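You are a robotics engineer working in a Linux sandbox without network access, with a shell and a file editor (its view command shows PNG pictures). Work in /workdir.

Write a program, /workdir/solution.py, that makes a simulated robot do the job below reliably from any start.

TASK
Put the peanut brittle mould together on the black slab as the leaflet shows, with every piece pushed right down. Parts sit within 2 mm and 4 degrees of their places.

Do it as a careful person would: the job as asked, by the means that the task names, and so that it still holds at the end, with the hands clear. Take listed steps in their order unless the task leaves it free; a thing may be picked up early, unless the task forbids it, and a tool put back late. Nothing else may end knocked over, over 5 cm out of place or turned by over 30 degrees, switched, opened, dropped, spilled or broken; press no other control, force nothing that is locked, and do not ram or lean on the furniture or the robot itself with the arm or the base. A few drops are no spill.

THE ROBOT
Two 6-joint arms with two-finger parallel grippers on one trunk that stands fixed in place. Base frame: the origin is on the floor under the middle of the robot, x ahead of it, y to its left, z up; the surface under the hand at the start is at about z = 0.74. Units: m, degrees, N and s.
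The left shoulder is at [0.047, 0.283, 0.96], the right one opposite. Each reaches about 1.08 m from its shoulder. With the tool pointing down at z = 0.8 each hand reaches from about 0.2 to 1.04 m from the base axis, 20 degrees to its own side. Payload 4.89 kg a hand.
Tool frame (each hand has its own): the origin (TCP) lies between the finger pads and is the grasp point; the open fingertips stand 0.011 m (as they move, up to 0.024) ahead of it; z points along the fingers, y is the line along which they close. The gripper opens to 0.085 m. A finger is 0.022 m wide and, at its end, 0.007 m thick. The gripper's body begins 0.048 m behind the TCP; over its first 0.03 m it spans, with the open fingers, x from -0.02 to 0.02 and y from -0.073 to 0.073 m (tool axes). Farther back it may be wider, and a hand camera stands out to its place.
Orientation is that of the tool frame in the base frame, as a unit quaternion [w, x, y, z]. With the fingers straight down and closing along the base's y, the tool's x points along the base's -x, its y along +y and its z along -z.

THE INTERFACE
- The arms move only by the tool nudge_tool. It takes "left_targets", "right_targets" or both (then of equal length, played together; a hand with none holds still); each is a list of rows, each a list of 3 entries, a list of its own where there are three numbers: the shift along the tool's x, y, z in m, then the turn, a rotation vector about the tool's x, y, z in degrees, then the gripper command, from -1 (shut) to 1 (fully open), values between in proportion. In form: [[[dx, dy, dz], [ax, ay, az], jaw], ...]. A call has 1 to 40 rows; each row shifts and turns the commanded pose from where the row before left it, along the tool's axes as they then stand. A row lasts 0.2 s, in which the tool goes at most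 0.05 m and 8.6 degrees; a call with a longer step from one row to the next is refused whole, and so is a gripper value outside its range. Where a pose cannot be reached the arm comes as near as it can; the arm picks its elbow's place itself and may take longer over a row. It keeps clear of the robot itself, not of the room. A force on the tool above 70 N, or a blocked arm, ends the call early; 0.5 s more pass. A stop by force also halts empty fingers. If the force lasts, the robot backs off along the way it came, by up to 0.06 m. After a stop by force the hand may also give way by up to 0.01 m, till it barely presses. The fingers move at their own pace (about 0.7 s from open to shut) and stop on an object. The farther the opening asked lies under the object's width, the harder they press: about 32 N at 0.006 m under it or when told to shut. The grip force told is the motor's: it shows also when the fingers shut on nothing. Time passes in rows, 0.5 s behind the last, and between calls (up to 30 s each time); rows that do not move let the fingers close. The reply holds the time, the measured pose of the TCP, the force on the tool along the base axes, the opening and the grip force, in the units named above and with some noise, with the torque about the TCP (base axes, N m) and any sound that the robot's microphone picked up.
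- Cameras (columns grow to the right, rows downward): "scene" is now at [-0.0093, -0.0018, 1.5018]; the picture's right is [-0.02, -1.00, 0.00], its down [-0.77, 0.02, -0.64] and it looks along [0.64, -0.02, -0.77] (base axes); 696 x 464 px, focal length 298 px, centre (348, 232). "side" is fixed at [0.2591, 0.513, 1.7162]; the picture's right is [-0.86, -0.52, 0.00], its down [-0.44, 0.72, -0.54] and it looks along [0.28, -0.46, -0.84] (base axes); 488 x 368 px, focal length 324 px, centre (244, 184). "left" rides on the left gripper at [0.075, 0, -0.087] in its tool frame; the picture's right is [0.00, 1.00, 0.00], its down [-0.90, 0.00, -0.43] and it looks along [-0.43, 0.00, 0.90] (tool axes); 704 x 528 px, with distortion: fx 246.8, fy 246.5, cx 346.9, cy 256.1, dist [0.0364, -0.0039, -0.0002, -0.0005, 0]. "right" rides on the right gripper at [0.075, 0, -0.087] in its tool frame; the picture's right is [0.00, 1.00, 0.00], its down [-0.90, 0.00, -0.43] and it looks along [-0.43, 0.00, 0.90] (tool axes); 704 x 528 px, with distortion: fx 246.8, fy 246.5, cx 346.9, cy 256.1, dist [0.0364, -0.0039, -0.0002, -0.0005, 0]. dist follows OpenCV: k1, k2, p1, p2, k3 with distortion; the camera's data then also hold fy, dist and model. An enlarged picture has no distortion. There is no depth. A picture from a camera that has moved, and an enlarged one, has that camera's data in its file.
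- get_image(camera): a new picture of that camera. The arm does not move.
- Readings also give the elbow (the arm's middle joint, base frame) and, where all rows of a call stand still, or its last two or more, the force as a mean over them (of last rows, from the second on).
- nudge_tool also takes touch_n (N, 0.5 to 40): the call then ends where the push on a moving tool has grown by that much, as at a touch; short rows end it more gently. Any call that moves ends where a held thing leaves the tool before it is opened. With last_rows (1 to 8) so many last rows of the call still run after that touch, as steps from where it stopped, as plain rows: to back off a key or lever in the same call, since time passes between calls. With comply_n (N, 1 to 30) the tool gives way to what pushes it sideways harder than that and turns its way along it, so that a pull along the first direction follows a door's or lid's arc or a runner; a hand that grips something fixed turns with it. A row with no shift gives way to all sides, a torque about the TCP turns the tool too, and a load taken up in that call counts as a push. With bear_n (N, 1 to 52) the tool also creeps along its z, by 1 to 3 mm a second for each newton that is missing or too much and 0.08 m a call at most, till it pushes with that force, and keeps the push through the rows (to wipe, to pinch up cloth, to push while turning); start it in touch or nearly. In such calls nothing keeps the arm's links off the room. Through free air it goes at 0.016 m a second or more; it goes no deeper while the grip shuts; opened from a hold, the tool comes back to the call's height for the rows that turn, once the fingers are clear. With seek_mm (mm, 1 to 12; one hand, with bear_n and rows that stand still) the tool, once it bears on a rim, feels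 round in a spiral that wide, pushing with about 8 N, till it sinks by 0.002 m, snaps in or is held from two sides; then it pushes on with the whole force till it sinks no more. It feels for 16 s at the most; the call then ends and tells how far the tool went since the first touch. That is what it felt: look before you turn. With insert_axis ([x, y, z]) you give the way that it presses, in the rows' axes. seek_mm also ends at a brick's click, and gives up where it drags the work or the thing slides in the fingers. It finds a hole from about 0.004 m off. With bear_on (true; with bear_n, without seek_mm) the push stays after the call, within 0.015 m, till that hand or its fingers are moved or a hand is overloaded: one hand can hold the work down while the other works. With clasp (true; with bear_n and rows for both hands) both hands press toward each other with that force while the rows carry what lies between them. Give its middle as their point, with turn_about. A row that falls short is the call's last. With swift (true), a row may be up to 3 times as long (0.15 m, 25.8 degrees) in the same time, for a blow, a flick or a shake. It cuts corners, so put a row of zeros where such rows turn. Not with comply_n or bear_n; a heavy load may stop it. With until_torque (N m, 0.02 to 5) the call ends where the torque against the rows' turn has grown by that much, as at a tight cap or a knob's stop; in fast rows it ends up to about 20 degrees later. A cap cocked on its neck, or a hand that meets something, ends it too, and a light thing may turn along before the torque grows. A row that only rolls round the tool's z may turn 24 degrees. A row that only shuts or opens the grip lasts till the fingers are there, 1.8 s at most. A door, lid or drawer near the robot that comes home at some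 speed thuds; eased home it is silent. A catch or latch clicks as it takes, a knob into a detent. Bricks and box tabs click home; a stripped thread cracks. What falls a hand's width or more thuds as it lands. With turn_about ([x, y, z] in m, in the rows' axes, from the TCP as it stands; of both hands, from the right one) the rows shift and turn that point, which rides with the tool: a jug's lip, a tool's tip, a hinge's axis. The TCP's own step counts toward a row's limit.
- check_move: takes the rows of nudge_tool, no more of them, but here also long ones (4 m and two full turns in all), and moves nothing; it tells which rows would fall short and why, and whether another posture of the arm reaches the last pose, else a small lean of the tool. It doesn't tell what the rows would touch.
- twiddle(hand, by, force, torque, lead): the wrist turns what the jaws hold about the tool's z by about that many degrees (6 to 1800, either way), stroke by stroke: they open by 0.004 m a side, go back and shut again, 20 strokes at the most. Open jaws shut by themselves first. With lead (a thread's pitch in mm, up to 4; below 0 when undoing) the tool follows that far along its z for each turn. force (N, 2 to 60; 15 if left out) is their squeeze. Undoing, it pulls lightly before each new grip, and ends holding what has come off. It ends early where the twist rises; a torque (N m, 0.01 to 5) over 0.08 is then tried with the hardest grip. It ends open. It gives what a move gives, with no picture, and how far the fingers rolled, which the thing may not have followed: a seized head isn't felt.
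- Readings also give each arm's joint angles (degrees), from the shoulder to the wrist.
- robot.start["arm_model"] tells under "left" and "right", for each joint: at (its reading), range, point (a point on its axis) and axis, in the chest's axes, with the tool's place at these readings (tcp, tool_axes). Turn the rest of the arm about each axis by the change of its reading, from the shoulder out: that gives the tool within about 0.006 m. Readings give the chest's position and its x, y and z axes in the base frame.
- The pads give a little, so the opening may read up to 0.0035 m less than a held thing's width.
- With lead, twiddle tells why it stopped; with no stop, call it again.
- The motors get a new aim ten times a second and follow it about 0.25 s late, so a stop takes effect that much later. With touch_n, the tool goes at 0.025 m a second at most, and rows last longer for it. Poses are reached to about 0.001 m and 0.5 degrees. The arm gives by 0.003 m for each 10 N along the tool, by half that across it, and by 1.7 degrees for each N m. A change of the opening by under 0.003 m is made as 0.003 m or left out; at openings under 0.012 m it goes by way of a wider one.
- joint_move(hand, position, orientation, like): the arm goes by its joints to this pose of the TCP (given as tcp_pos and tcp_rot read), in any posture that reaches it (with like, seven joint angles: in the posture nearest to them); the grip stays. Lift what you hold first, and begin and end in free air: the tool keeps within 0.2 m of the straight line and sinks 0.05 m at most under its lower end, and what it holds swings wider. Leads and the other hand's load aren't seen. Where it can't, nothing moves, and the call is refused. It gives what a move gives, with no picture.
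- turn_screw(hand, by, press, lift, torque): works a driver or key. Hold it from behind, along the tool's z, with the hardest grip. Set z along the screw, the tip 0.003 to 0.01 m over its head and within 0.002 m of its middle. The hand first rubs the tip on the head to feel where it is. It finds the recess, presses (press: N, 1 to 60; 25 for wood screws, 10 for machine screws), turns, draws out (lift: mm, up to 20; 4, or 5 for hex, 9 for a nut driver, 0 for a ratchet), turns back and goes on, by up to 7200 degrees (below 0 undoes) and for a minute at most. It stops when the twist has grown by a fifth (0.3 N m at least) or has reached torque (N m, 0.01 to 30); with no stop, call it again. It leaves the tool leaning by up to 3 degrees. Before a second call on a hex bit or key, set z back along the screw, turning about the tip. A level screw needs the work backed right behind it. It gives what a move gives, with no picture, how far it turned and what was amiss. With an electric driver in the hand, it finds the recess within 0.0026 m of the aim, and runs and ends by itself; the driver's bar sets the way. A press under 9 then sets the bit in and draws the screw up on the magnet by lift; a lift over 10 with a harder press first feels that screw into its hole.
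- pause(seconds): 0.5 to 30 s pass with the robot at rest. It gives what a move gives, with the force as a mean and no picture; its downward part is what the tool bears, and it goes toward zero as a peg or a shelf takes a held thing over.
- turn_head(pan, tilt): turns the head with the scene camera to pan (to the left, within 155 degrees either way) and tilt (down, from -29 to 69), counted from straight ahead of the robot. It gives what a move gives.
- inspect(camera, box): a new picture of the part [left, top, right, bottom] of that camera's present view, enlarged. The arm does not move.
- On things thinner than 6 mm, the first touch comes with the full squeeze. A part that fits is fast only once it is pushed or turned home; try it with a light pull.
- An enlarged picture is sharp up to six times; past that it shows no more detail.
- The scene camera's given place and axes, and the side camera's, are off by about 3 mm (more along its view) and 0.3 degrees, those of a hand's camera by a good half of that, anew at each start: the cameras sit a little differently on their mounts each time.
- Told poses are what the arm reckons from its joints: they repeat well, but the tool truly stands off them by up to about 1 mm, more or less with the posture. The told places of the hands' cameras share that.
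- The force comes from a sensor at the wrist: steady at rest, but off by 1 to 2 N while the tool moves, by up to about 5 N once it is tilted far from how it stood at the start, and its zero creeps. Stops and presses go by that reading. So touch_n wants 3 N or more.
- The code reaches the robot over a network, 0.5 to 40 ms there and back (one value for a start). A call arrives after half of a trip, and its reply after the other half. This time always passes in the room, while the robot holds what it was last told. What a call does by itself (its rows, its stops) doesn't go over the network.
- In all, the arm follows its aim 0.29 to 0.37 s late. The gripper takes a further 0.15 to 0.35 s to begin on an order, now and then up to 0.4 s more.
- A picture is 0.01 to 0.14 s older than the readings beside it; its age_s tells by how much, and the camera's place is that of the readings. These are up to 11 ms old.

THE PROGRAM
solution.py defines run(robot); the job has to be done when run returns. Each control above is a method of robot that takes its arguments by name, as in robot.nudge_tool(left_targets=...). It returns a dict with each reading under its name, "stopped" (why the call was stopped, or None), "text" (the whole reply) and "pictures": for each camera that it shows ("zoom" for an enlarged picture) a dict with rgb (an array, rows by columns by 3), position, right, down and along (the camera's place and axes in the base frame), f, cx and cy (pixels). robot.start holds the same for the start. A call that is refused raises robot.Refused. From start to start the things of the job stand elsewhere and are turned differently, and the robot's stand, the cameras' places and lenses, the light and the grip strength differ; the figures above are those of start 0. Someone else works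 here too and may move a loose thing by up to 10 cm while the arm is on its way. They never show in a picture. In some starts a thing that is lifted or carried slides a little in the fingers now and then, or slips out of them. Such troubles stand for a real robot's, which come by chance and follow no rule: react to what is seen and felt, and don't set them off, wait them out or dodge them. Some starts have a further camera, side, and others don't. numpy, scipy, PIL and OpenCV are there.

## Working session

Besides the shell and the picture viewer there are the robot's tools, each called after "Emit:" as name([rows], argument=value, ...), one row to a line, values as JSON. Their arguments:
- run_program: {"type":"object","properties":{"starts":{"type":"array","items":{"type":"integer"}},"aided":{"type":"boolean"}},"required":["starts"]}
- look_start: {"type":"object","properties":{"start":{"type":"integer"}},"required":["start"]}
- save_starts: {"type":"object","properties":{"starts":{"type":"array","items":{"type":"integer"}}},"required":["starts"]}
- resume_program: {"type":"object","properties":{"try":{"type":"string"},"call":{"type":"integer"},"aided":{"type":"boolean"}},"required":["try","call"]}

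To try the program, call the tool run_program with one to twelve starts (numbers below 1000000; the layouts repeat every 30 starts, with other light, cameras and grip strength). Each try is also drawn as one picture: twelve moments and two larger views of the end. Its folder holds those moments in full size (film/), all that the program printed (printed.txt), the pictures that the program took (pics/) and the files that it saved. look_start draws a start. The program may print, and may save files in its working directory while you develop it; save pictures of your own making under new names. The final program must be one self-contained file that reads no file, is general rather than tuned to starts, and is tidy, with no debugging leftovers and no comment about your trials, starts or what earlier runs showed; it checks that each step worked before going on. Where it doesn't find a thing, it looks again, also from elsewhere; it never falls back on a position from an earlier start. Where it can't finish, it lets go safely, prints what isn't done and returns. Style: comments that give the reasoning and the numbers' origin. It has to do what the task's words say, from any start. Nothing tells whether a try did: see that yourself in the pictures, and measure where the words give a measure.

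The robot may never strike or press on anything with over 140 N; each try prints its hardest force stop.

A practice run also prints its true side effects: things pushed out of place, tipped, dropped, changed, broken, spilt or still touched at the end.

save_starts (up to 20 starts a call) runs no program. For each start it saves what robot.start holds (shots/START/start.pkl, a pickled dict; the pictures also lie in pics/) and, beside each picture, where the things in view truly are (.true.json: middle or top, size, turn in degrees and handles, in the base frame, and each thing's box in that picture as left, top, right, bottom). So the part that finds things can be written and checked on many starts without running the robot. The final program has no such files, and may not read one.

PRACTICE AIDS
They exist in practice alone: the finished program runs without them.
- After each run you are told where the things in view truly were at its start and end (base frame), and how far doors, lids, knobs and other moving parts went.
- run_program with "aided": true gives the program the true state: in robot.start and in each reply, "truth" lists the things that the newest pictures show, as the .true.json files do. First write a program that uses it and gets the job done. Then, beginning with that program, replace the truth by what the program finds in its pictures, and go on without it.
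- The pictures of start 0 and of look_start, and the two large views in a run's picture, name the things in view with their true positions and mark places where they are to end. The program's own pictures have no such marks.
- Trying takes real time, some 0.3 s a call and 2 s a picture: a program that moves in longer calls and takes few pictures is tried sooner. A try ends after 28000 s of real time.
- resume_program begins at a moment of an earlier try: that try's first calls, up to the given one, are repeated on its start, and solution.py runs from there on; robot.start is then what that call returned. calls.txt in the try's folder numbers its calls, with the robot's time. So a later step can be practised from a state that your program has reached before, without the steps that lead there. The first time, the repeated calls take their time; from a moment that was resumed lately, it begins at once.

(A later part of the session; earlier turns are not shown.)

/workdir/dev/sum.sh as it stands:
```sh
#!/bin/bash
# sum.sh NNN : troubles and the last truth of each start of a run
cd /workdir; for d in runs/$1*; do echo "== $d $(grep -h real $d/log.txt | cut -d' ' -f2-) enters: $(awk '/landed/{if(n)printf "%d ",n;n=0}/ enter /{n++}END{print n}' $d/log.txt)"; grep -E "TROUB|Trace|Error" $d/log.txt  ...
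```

Emit:
run_program(starts=[2,3,4,11,5,6], aided=true)

```text
start 2: the program ran to its end; ended at 498 s after 214 calls; force stops 1, the hardest at 70 N; side effects: none; picture: runs/039_start2/film.png
truly, at the start (base frame, m): stone slab middle [0.609, 0.121, 0.759], turned -91.0 degrees; grooved rail middle [0.626, 0.526, 0.762], turned 165.0 degrees; grooved rail middle [0.632, 0.432, 0.764], turned -175.0 degrees; long divider middle [0.636, 0.384, 0.764], turned 5.0 degrees; long divider middle [0.639, 0.34, 0.764], turned 5.0 degrees; end wall middle [0.729, -0.353, 0.745], turned -129.0 degrees; end wall middle [0.572, -0.388, 0.754], turned 136.0 degrees; short divider middle [0.628, -0.075, 0.764], turned 2.0 degrees; short divider middle [0.629, -0.114, 0.764], turned 2.0 degrees; short divider middle [0.631, -0.153, 0.764], turned 2.0 degrees; short divider middle [0.633, -0.192, 0.764], turned 2.0 degrees; short divider middle [0.634, -0.231, 0.764], turned 2.0 degrees; divider board middle [0.633, -0.195, 0.75], turned -88.0 degrees; rail board middle [0.633, 0.414, 0.75], turned -85.0 degrees
truly, at the end (base frame, m): stone slab middle [0.599, 0.168, 0.759], turned -101.0 degrees; grooved rail middle [0.469, 0.179, 0.767], turned 105.0 degrees; grooved rail middle [0.671, 0.154, 0.772], turned -101.0 degrees; long divider middle [0.641, 0.402, 0.764], turned -1.0 degrees; long divider middle [0.64, 0.359, 0.764], turned -1.0 degrees; end wall middle [0.729, -0.353, 0.745], turned -129.0 degrees; end wall middle [0.372, 0.224, 0.754], turned 0.0 degrees; short divider middle [0.628, -0.075, 0.764], turned 2.0 degrees; short divider middle [0.629, -0.114, 0.764], turned 2.0 degrees; short divider middle [0.631, -0.153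, 0.764], turned 2.0 degrees; short divider middle [0.633, -0.192, 0.764], turned 2.0 degrees; short divider middle [0.634, -0.231, 0.764], turned 2.0 degrees; rail board middle [0.641, 0.432, 0.75], turned -91.0 degrees; napkin middle [0.406, -0.579, 0.755], its own corners [[0.432, -0.554, 0.74], [0.476, -0.614, 0.759], [0.418, -0.71, 0.741], [0.295, -0.489, 0.741]], 38% lying open; divider board middle [0.633, -0.195, 0.75], turned -88.0 degrees
Not done, since a piece does not stay in its seat.  Not in the mould: rail, rail, end wall, end wall, long divider, long divider, short divider, short divider, short divider, short divider, short divider

start 3: the program ran to its end; ended at 716 s after 316 calls; force stops 1, the hardest at 86 N; side effects: mould long a is still touched; picture: runs/039_start3/film.png
truly, at the start (base frame, m): stone slab middle [0.744, 0.13, 0.759], turned -85.0 degrees; grooved rail middle [0.665, 0.538, 0.761], turned -25.0 degrees; grooved rail middle [0.744, 0.432, 0.764], turned -178.0 degrees; long divider middle [0.746, 0.384, 0.764], turned 2.0 degrees; long divider middle [0.747, 0.34, 0.764], turned 2.0 degrees; end wall middle [0.749, -0.354, 0.762], turned -100.0 degrees; end wall middle [0.665, -0.387, 0.754], turned 135.0 degrees; short divider middle [0.725, -0.075, 0.764], turned 0.0 degrees; short divider middle [0.725, -0.114, 0.764], turned 0.0 degrees; short divider middle [0.725, -0.153, 0.764], turned 0.0 degrees; short divider middle [0.725, -0.192, 0.764], turned 0.0 degrees; short divider middle [0.725, -0.231, 0.764], turned 0.0 degrees; rail board middle [0.745, 0.414, 0.75], turned -88.0 degrees; divider board middle [0.725, -0.195, 0.75], turned -90.0 degrees
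truly, at the end (base frame, m): stone slab middle [0.5, 0.4, 0.759], turned -90.0 degrees; grooved rail middle [0.381, 0.356, 0.768], turned 126.0 degrees; grooved rail middle [0.662, 0.435, 0.765], turned -46.0 degrees; long divider middle [0.582, 0.28, 0.772], turned 0.0 degrees; long divider middle [0.539, 0.496, 0.783], turned 23.0 degrees; end wall middle [0.379, 0.484, 0.768], turned -146.0 degrees; end wall middle [0.636, 0.533, 0.823], turned -108.0 degrees; short divider middle [0.725, -0.075, 0.764], turned 0.0 degrees; short divider middle [0.725, -0.114, 0.764], turned 0.0 degrees; short divider middle [0.725, -0.153, 0.764], turned 0.0 degrees; short divider middle [0.725, -0.192, 0.764], turned 0.0 degrees; short divider middle [0.725, -0.231, 0.764], turned 0.0 degrees; rail board middle [0.594, 0.649, 0.75], turned -90.0 degrees; napkin middle [0.506, -0.579, 0.755], its own corners [[0.532, -0.554, 0.74], [0.576, -0.614, 0.759], [0.518, -0.71, 0.741], [0.395, -0.489, 0.741]], 38% lying open
The left hand could not withdraw: the table does not feel free where it looked so
Not done, since the table does not feel free where it looked so.  Not in the mould: long divider, short divider, short divider, short divider, short divider, short divider

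start 4: the program ran to its end; ended at 1216 s after 535 calls; force stops 0; side effects: none; picture: runs/039_start4/film.png
truly, at the start (base frame, m): stone slab middle [0.596, -0.035, 0.759], turned -91.0 degrees; grooved rail middle [0.629, 0.438, 0.751], turned 13.0 degrees; grooved rail middle [0.597, 0.306, 0.764], turned -179.0 degrees; long divider middle [0.598, 0.258, 0.764], turned 1.0 degrees; long divider middle [0.598, 0.214, 0.764], turned 1.0 degrees; end wall middle [0.496, -0.425, 0.764], turned 4.0 degrees; end wall middle [0.551, -0.551, 0.754], turned -32.0 degrees; short divider middle [0.575, -0.226, 0.764], turned 1.0 degrees; short divider middle [0.575, -0.264, 0.764], turned 1.0 degrees; short divider middle [0.575, -0.303, 0.764], turned 1.0 degrees; short divider middle [0.575, -0.342, 0.764], turned 1.0 degrees; short divider middle [0.575, -0.381, 0.764], turned 1.0 degrees; rail board middle [0.597, 0.288, 0.75], turned -89.0 degrees; divider board middle [0.575, -0.345, 0.75], turned -89.0 degrees; leaflet middle [0.871, -0.042, 0.873], turned -90.0 degrees
truly, at the end (base frame, m): stone slab middle [0.598, -0.034, 0.759], turned -91.0 degrees; grooved rail middle [0.526, -0.034, 0.772], turned -91.0 degrees; grooved rail middle [0.671, -0.035, 0.772], turned -91.0 degrees; long divider middle [0.577, -0.034, 0.772], turned 89.0 degrees; long divider middle [0.619, -0.035, 0.772], turned 89.0 degrees; end wall middle [0.6, 0.074, 0.772], turned -1.0 degrees; end wall middle [0.597, -0.142, 0.772], turned -1.0 degrees; short divider middle [0.599, 0.036, 0.772], turned -1.0 degrees; short divider middle [0.599, 0.0, 0.772], turned -1.0 degrees; short divider middle [0.598, -0.034, 0.772], turned -1.0 degrees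; short divider middle [0.598, -0.069, 0.772], turned -1.0 degrees; short divider middle [0.597, -0.104, 0.772], turned -1.0 degrees; rail board middle [0.597, 0.288, 0.75], turned -89.0 degrees; napkin middle [0.357, -0.729, 0.755], its own corners [[0.382, -0.704, 0.74], [0.426, -0.764, 0.759], [0.369, -0.86, 0.741], [0.245, -0.639, 0.741]], 38% lying open; divider board middle [0.575, -0.345, 0.75], turned -89.0 degrees

start 11: the program ran to its end; ended at 1306 s after 582 calls; force stops 0; side effects: none; picture: runs/039_start11/film.png
truly, at the start (base frame, m): stone slab middle [0.653, 0.099, 0.759], turned -90.0 degrees; grooved rail middle [0.653, 0.504, 0.76], turned -161.0 degrees; grooved rail middle [0.647, 0.396, 0.764], turned -177.0 degrees; long divider middle [0.649, 0.348, 0.764], turned 3.0 degrees; long divider middle [0.651, 0.304, 0.764], turned 3.0 degrees; end wall middle [0.747, -0.246, 0.754], turned 97.0 degrees; end wall middle [0.54, -0.417, 0.745], turned 16.0 degrees; short divider middle [0.625, -0.125, 0.764], turned 0.0 degrees; short divider middle [0.625, -0.164, 0.764], turned 0.0 degrees; short divider middle [0.625, -0.203, 0.764], turned 0.0 degrees; short divider middle [0.625, -0.242, 0.764], turned 0.0 degrees; short divider middle [0.625, -0.281, 0.764], turned 0.0 degrees; divider board middle [0.625, -0.245, 0.75], turned -90.0 degrees; rail board middle [0.648, 0.378, 0.75], turned -87.0 degrees; leaflet middle [0.922, 0.047, 0.873], turned -90.0 degrees
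truly, at the end (base frame, m): stone slab middle [0.654, 0.099, 0.759], turned -90.0 degrees; grooved rail middle [0.581, 0.099, 0.773], turned 90.0 degrees; grooved rail middle [0.727, 0.099, 0.772], turned -90.0 degrees; long divider middle [0.633, 0.099, 0.772], turned 90.0 degrees; long divider middle [0.675, 0.099, 0.772], turned -90.0 degrees; end wall middle [0.654, 0.207, 0.773], turned 180.0 degrees; end wall middle [0.654, -0.009, 0.772], turned 180.0 degrees; short divider middle [0.654, 0.169, 0.773], turned 0.0 degrees; short divider middle [0.654, 0.134, 0.772], turned 0.0 degrees; short divider middle [0.625, -0.202, 0.764], turned 0.0 degrees; short divider middle [0.655, 0.1, 0.772], turned 0.0 degrees; short divider middle [0.635, -0.222, 0.757], turned 0.0 degrees; napkin middle [0.406, -0.629, 0.755], its own corners [[0.432, -0.604, 0.74], [0.476, -0.664, 0.759], [0.418, -0.76, 0.741], [0.295, -0.539, 0.741]], 38% lying open; rail board middle [0.648, 0.379, 0.75], turned -87.0 degrees; divider board middle [0.625, -0.243, 0.75], turned -90.0 degrees
Not done, since the fingers did not get the short divider.  Not in the mould: short divider, short divider

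start 5: the program ran to its end; ended at 1160 s after 516 calls; force stops 0; side effects: none; picture: runs/039_start5/film.png
truly, at the start (base frame, m): stone slab middle [0.639, -0.012, 0.759], turned -95.0 degrees; grooved rail middle [0.575, 0.373, 0.764], turned 169.0 degrees; grooved rail middle [0.653, 0.299, 0.764], turned 175.0 degrees; long divider middle [0.649, 0.251, 0.764], turned -5.0 degrees; long divider middle [0.645, 0.207, 0.764], turned -5.0 degrees; end wall middle [0.637, -0.417, 0.764], turned 1.0 degrees; end wall middle [0.583, -0.509, 0.76], turned 37.0 degrees; short divider middle [0.635, -0.22, 0.764], turned 1.0 degrees; short divider middle [0.635, -0.259, 0.764], turned 1.0 degrees; short divider middle [0.636, -0.298, 0.764], turned 1.0 degrees; short divider middle [0.636, -0.337, 0.764], turned 1.0 degrees; short divider middle [0.636, -0.376, 0.764], turned 1.0 degrees; rail board middle [0.651, 0.281, 0.75], turned -95.0 degrees; divider board middle [0.636, -0.34, 0.75], turned -89.0 degrees; leaflet middle [0.92, -0.02, 0.873], turned -90.0 degrees
truly, at the end (base frame, m): stone slab middle [0.641, -0.012, 0.759], turned -94.0 degrees; grooved rail middle [0.568, -0.006, 0.772], turned 86.0 degrees; grooved rail middle [0.714, -0.017, 0.772], turned -94.0 degrees; long divider middle [0.619, -0.01, 0.772], turned 86.0 degrees; long divider middle [0.661, -0.013, 0.772], turned 86.0 degrees; end wall middle [0.648, 0.096, 0.772], turned -4.0 degrees; end wall middle [0.632, -0.119, 0.772], turned -4.0 degrees; short divider middle [0.638, -0.047, 0.772], turned -4.0 degrees; short divider middle [0.646, 0.058, 0.772], turned -4.0 degrees; short divider middle [0.635, -0.082, 0.772], turned -4.0 degrees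; short divider middle [0.643, 0.023, 0.772], turned -4.0 degrees; short divider middle [0.641, -0.012, 0.772], turned -4.0 degrees; napkin middle [0.407, -0.729, 0.755], its own corners [[0.432, -0.704, 0.74], [0.476, -0.764, 0.759], [0.419, -0.86, 0.741], [0.295, -0.639, 0.741]], 38% lying open; rail board middle [0.651, 0.281, 0.75], turned -95.0 degrees; divider board middle [0.636, -0.339, 0.75], turned -89.0 degrees

start 6: the program ran to its end; ended at 747 s after 338 calls; force stops 0; side effects: mould long b is still touched; picture: runs/039_start6/film.png
truly, at the start (base frame, m): stone slab middle [0.603, 0.078, 0.759], turned -86.0 degrees; grooved rail middle [0.566, 0.527, 0.754], turned -180.0 degrees; grooved rail middle [0.586, 0.403, 0.764], turned -176.0 degrees; long divider middle [0.59, 0.355, 0.764], turned 4.0 degrees; long divider middle [0.593, 0.312, 0.764], turned 4.0 degrees; end wall middle [0.573, -0.444, 0.754], turned 43.0 degrees; end wall middle [0.49, -0.346, 0.764], turned -168.0 degrees; short divider middle [0.573, -0.125, 0.764], turned 0.0 degrees; short divider middle [0.573, -0.164, 0.764], turned 0.0 degrees; short divider middle [0.574, -0.203, 0.764], turned 0.0 degrees; short divider middle [0.574, -0.242, 0.764], turned 0.0 degrees; short divider middle [0.574, -0.281, 0.764], turned 0.0 degrees; divider board middle [0.574, -0.245, 0.75], turned -90.0 degrees; rail board middle [0.588, 0.385, 0.75], turned -86.0 degrees; leaflet middle [0.86, 0.097, 0.873], turned -91.0 degrees
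truly, at the end (base frame, m): stone slab middle [0.52, -0.206, 0.759], turned -34.0 degrees; grooved rail middle [0.438, -0.278, 0.773], turned 174.0 degrees; grooved rail middle [0.552, -0.159, 0.772], turned -26.0 degrees; long divider middle [0.404, 0.212, 0.741], turned -2.0 degrees; long divider middle [0.44, -0.172, 0.783], turned 0.0 degrees; end wall middle [0.612, -0.27, 0.772], turned 59.0 degrees; end wall middle [0.333, -0.192, 0.763], turned -91.0 degrees; short divider middle [0.654, -0.366, 0.764], turned 25.0 degrees; short divider middle [0.671, -0.401, 0.764], turned 25.0 degrees; short divider middle [0.687, -0.437, 0.764], turned 25.0 degrees; short divider middle [0.703, -0.472, 0.764], turned 25.0 degrees; short divider middle [0.719, -0.508, 0.764], turned 25.0 degrees; rail board middle [0.588, 0.385, 0.75], turned -86.0 degrees; divider board middle [0.704, -0.475, 0.75], turned -65.0 degrees
The right hand could not withdraw: the table does not feel free where it looked so
Not done, since the table does not feel free where it looked so.  Not in the mould: long divider, long divider, short divider, short divider, short divider, short divider, short divider
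```

```bash
cd /workdir; dev/sum.sh 039
```

```text
== runs/039_start11 real 2182 cpu 82 sim 1305.8 enters: 3 1 2 3 6 4 1 4 1
[27] TROUBLE the rail is not where it was
[102] TROUBLE the end wall finds nothing to stand on
[169] TROUBLE a end wall slipped out of the fingers
[417] TROUBLE the short divider is not where it was
[470] TROUBLE a short divider slipped out of the fingers
[487] TROUBLE the fingers did not get the short divider
[506] TROUBLE the fingers did not get the short divider
[525] TROUBLE the fingers did not get the short divider
[541] TROUBLE the short divider is not where it was
[560] TROUBLE the fingers did not get the short divider
[579] TROUBLE the fingers did not get the short divider
TRUE [0.654, 0.099] r0(-0 -0 0 t0) r1(0 -0 1 t3) e2(1 -0 1 t1) e3(-0 0 0 t1) l4(0 -0 0 t1) l5(0 -0 0 t1) s6(0 -0 1 t0) s7(0 -0 0 t0) s8(0 1 0 t0)
== runs/039_start2 real 677 cpu 30 sim 497.8 enters: 3 1 10
[89] TROUBLE the end wall finds nothing to stand on
[95] TROUBLE a end wall slipped out of the fingers
[142] TROUBLE the end wall does not go in
[148] TROUBLE the table does not feel free where it looked so
[156] TROUBLE the end wall or its seat does not show as it should
[197] TROUBLE the table does not feel free where it looked so
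TRUE [0.599, 0.168] r0(0 0 0 t0)
== runs/039_start3 real 1282 cpu 39 sim 716.2 enters: 1 1 1 1 5
[270] TROUBLE the mould is not as it should be
[294] TROUBLE the long divider finds nothing to stand on
[296] TROUBLE the left arm did not get there: stopped in row 19 (left hand): the force on the tool passed its limit at 86 N (the r
[298] TROUBLE the left arm did not get there: None
[302] TROUBLE the long divider or its seat does not show as it should
[307] TROUBLE the table does not feel free where it looked so
[312] TROUBLE the table does not feel free where it looked so
TRUE [0.744, 0.13] r0(-0 0 0 t0) r1(-1 -0 0 t0) e2(-0 -1 0 t0) e3(-1 0 0 t0) l4(-0 -1 0 t2)
== runs/039_start4 real 2563 cpu 34 sim 1216.2 enters: 1 1 3 4 3 2 1 3 1 1 2
TRUE [0.598, -0.034] r0(-0 -0 0 t0) r1(1 1 0 t180) e2(0 0 0 t0) e3(-0 1 0 t0) l4(1 -0 0 t0) l5(0 -0 0 t0) s6(0 -0 0 t0) s7(1 0 0 t0) s8(0 -0 0 t1) s9(0 0 0 t1) s10(0 -0 0 t1)
== runs/039_start5 real 2486 cpu 55 sim 1160.0 enters: 1 1 2 1 2 3 2 3 2 1 1
[365] TROUBLE no short divider can be got hold of
TRUE [0.641, -0.012] r0(-1 0 0 t0) r1(-0 -0 0 t0) e2(0 -1 0 t0) e3(-1 -1 0 t0) l4(-1 -1 0 t2) l5(-0 -1 0 t1) s6(-0 -1 0 t0) s7(-0 -1 0 t0) s8(0 -0 0 t0) s9(0 -0 0 t0) s10(0 -1 0 t0)
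== runs/039_start6 real 1263 cpu 48 sim 746.8 enters: 1 1 2 1 5
[248] TROUBLE the long divider is not right down
[267] TROUBLE the left arm did not get there: None
[271] TROUBLE a long divider slipped out of the fingers
[294] TROUBLE the long divider or its seat does not show as it should
[297] TROUBLE a long divider slipped out of the fingers
[329] TROUBLE the long divider or its seat does not show as it should
[334] TROUBLE the table does not feel free where it looked so
TRUE [0.604, 0.078] r0(0 0 0 t0) r1(-0 1 0 t0) e2(0 1 0 t0) e3(-1 0 0 t1) l4(-1 -1 7 t4)
```

```bash
cd /workdir
f() { awk -v a=$2 -v b=$3 '{n=substr($1,2)+0} n>=a&&n<=b' runs/$1/log.txt | grep -v -E "measure|shut|found|board|hold |pressed [0-9]+ -?0\.. -?0\.." | cut -c1-175; }; f 039_start2 70 150; echo; f 039_start11 85 104; echo; f 039_start3 248 297; echo; f 039_start6 195 268
```

```text
[75] mould [0.89 0.85] r(0.4 0.1|0.74) r(0.9 0.0|0.80)
[75]    TRUE [0.609, 0.121] r0(0 -0 0 t0) r1(1 -0 0 t0)
[86]    line up: arm [-0.11 -0.1  -0.01] [-0.06 -0.06  0.06] met 0.75
[86]       in hand [-3.56 -0.23  0.29] [ 0.   -0.17  0.09] [0.7  0.43]
[86]    ERR -1.0 -0.9 0.15
[89] TROUBLE the end wall finds nothing to stand on
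[94]    set down [0.  0.  2.1]
[95] TROUBLE a end wall slipped out of the fingers
[112] hand over right [0. 1. 0.] 0.046 yaws 180 0
[126]    line up: arm [-0.87  0.07  0.28] [-0.03 -0.24  0.1 ] met 0.73
[126]       in hand [-4.62  0.29  1.01] [-0.   -0.03 -0.01] [0.72 0.51]
[126]    ERR -0.2 -0.8 0.31
[128]    landed [ -0.6   6.1 -26.1] [-0.15 -0.43  0.1 ] true [26, 56] 
[132]    enter [-0.4 -0.5  0.2] [-0.8  0.1 -3.7] 2.0 true [25, 56] 
[133]    enter [-2.7 -1.   0.6] [ 1.3 -1.2 -4.4] -5.0 true [24, 56] 
[134]    enter [-0.7 -0.6  0.6] [-3.  -0.9 -2.5] -1.4 true [24, 56] 
[135]    enter [ 0.4 -0.9  0.9] [-3.   0.1 -2.5] 0.5 true [24, 56] 
[136]    enter [-0.5 -1.   1. ] [ 2.8  0.6 -4.3] -4.1 true [24, 56] 
[137]    enter [ 1.1 -0.8  1.4] [-2.5  0.4 -2.4] 3.1 true [23, 56] 
[138]    enter [-0.1 -0.9  1.6] [ 2.6  0.9 -4. ] -6.6 true [23, 56] 
[139]    enter [ 1.2 -0.2  1.6] [-2.6  0.2 -2.5] 3.1 true [22, 56] 
[140]    enter [ 0.1 -0.1  1.8] [ 2.5 -0.7 -1.1] -2.1 true [22, 56] 
[141]    enter [ 1.1 -0.6  1.8] [-0.   0.1 -2.7] -2.6 true [22, 56] 
[142] TROUBLE the end wall does not go in
[148] TROUBLE the table does not feel free where it looked so

[88] mould [0.89 0.86] r(0.7 0.2|0.75) r(0.9 0.0|0.80)
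[88]    TRUE [0.653, 0.099] r0(-0 -0 0 t0) r1(0 -0 0 t0)
[99]    line up: arm [-0.41  0.55  0.38] [-0.    0.06  0.03] met 0.66
[99]       in hand [-0.48  0.65  0.25] [-0.   -0.07 -0.09] [0.77 0.49]
[99]    ERR -3.9 1.3 0.44
[102] TROUBLE the end wall finds nothing to stand on

[249]    landed [  5.9   7.2 -29.7] [ 0.43  0.16 -0.14] true [28, 56] 
[253]    enter [-0.5 -0.   2.5] [ 0.6 -0.  -0.2] -0.6 true [25, 54] 
[257]    enter [-0.2 -1.8  0.5] [ 0.5 -1.7 -4.7] 1.4 true [14, 42] 
[258]    enter [ 0.1 -1.7  1.8] [ 0.4  0.1 -3.1] -0.3 true [12, 41] 
[259]    enter [ 0.9 -1.2  1.8] [-4.   2.6 -2.6] -0.1 true [12, 41] 
[260]    enter [ 0.1 -1.2  2.1] [ 0.6 -0.6 -0.4] -1.5 true [11, 41] 
[261]    pushed to [-0.4 -0.6 -0.1] [3.5, 1.0, 7.7] true [0, 28] 
[270] mould [0.85 0.83] r(0.3 0.2|0.63) r(0.9 0.0|0.72) e(0.7 0.2|0.67) e(0.5 0.2|0.64) l(4.1 0.1|0.25)
[270]    TRUE [0.744, 0.13] r0(0 0 0 t0) r1(-1 -0 0 t0) e2(-0 -1 0 t0) e3(-1 -0 0 t0) l4(-0 -1 0 t2)
[270] TROUBLE the mould is not as it should be
[275] slab slab          [744.  129.7 748.7] yaw  -84.82 pitch  0.00 roll  -0.44 [0.84 0.84]
[281] mould [0.87 0.87] r(0.2 0.3|0.66) r(0.7 0.1|0.66) e(0.9 0.3|0.75) e(1.2 0.2|0.72) l(0.9 0.2|0.58)
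[281]    TRUE [0.744, 0.13] r0(-0 0 0 t0) r1(-1 -0 0 t0) e2(-0 -1 0 t0) e3(-1 0 0 t0) l4(-0 -1 0 t2)
[292]    line up: arm [-0.14  0.86 -1.29] [ 0.09 -0.04  0.22] met 0.63
[292]       in hand [ 1.58 -0.54  0.58] [-0.    0.04  0.08] [0.66 0.19]
[292]    ERR -3.5 -0.5 0.01
[294] TROUBLE the long divider finds nothing to stand on
[296]       STOP t 669.9 stopped in row 19 (left hand): the force on the tool passed its limit at 86 N (the readings are from after the

[202]    line up: arm [-2.41 -1.87 -0.1 ] [-0.01  0.02 -0.04] met 0.65
[202]       in hand [ 0.76 -0.44 -0.19] [ 0.   -0.01  0.11] [0.67 0.42]
[202]    ERR -0.0 0.0 0.00
[204]    landed [  5.8   7.7 -27.9] [ 0.07 -0.08  0.3 ] true [28, 56] g3:29 
[208]    enter [ 0.3 -0.5  2.7] [ 0.2 -0.6 -0.9] -0.4 true [25, 54] g3:29 
[212]    enter [-0.3 -1.8  0.3] [ 0.5 -3.  -4.7] 0.7 true [14, 42] 
[213]    enter [ 0.2 -1.1  1.5] [-0.1 -1.2 -3.4] 0.7 true [13, 41] 
[214]    enter [ 0.9 -1.5  1.4] [-5.1 -0.4 -2.7] 1.1 true [13, 41] 
[215]    enter [-0.4 -2.4  1.9] [ 1.5 -1.6 -0.5] -1.3 true [12, 42] 
[216]    pushed to [ 0.  -2.3 -4.1] [-0.4, 3.0, 18.2] true [0, 43] 
[221]    pressed 4 8.1 7.8
[224]    pressed 4 8.2 7.7
[227]    pressed 4 8.1 7.9
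[231]    pressed 4 13.5 13.4
[234]    pressed 4 13.6 13.2
[237]    pressed 4 13.5 13.3
[241]    pressed 4 2.4 2.3
[244]    pressed 4 2.4 2.3
[247]    pressed 4 2.5 2.3
[248] TROUBLE the long divider is not right down
[253] slab slab          [605.8  78.  749. ] yaw  -85.98 pitch  0.00 roll  -0.00 [0.86 0.83]
[259] mould [0.82 0.83] r(0.6 0.1|0.68) r(0.2 0.2|0.66) e(0.6 0.2|0.72) e(0.6 0.2|0.63)
[259]    TRUE [0.604, 0.078] r0(0 0 0 t0) r1(-0 1 0 t0) e2(0 1 0 t0) e3(-1 0 0 t1) l4(-1 -1 7 t4)
[267] TROUBLE the left arm did not get there: None
```

```bash
cd /workdir; wc -l dev/src/*.py; ls dev runs | head -120
```

```text
   92 dev/src/a_base.py
  188 dev/src/b_shapes.py
  256 dev/src/c_vision.py
  189 dev/src/d_find.py
  190 dev/src/e_arm.py
   77 dev/src/e_grasp.py
  247 dev/src/f_job.py
  493 dev/src/g_job.py
 1732 total
dev:
_full.py
_lib.py
build.py
dbg.py
embed.py
en.sh
hook.py
lib0.py
mont.py
pb.sh
src
src_bak_ctx6
src_bak_ctx7
sum.sh
t1.py
t10.py
t11.py
t12.py
t13.py
t14.py
t15.py
t16.py
t2.py
t3.py
t4.py
t5.py
t6.py
t7.py
t8.py
t9.py
tr.py
util.py
x_base.py
x_cam.py
x_enter.py
x_err.py
x_fine.py
x_go.py
x_look.py
x_one.py
x_probe.py
x_state.py
x_survey.py

runs:
002_start0
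003_start0
004_start0
004_start1
004_start2
004_start3
004_start4
004_start5
005_start0
005_start4
006_start0
007_start0
008_start1
008_start11
008_start12
008_start4
009_start12
010_start0
011_start0
011_start12
012_start0
013_start0
014_start0
015_start0
016_start0
017_start0
018_start0
019_start0
020_start0
021_start0
022_start0
023_start0
024_start0
025_start0
026_start0
027_start0
028_start0
029_start0
030_start0
031_start0
031_start1
032_start0
033_start0
034_start0
035_start0
036_start11
036_start2
036_start3
036_start4
037_start2
038_start2
039_start11
039_start2
039_start3
039_start4
039_start5
039_start6
```

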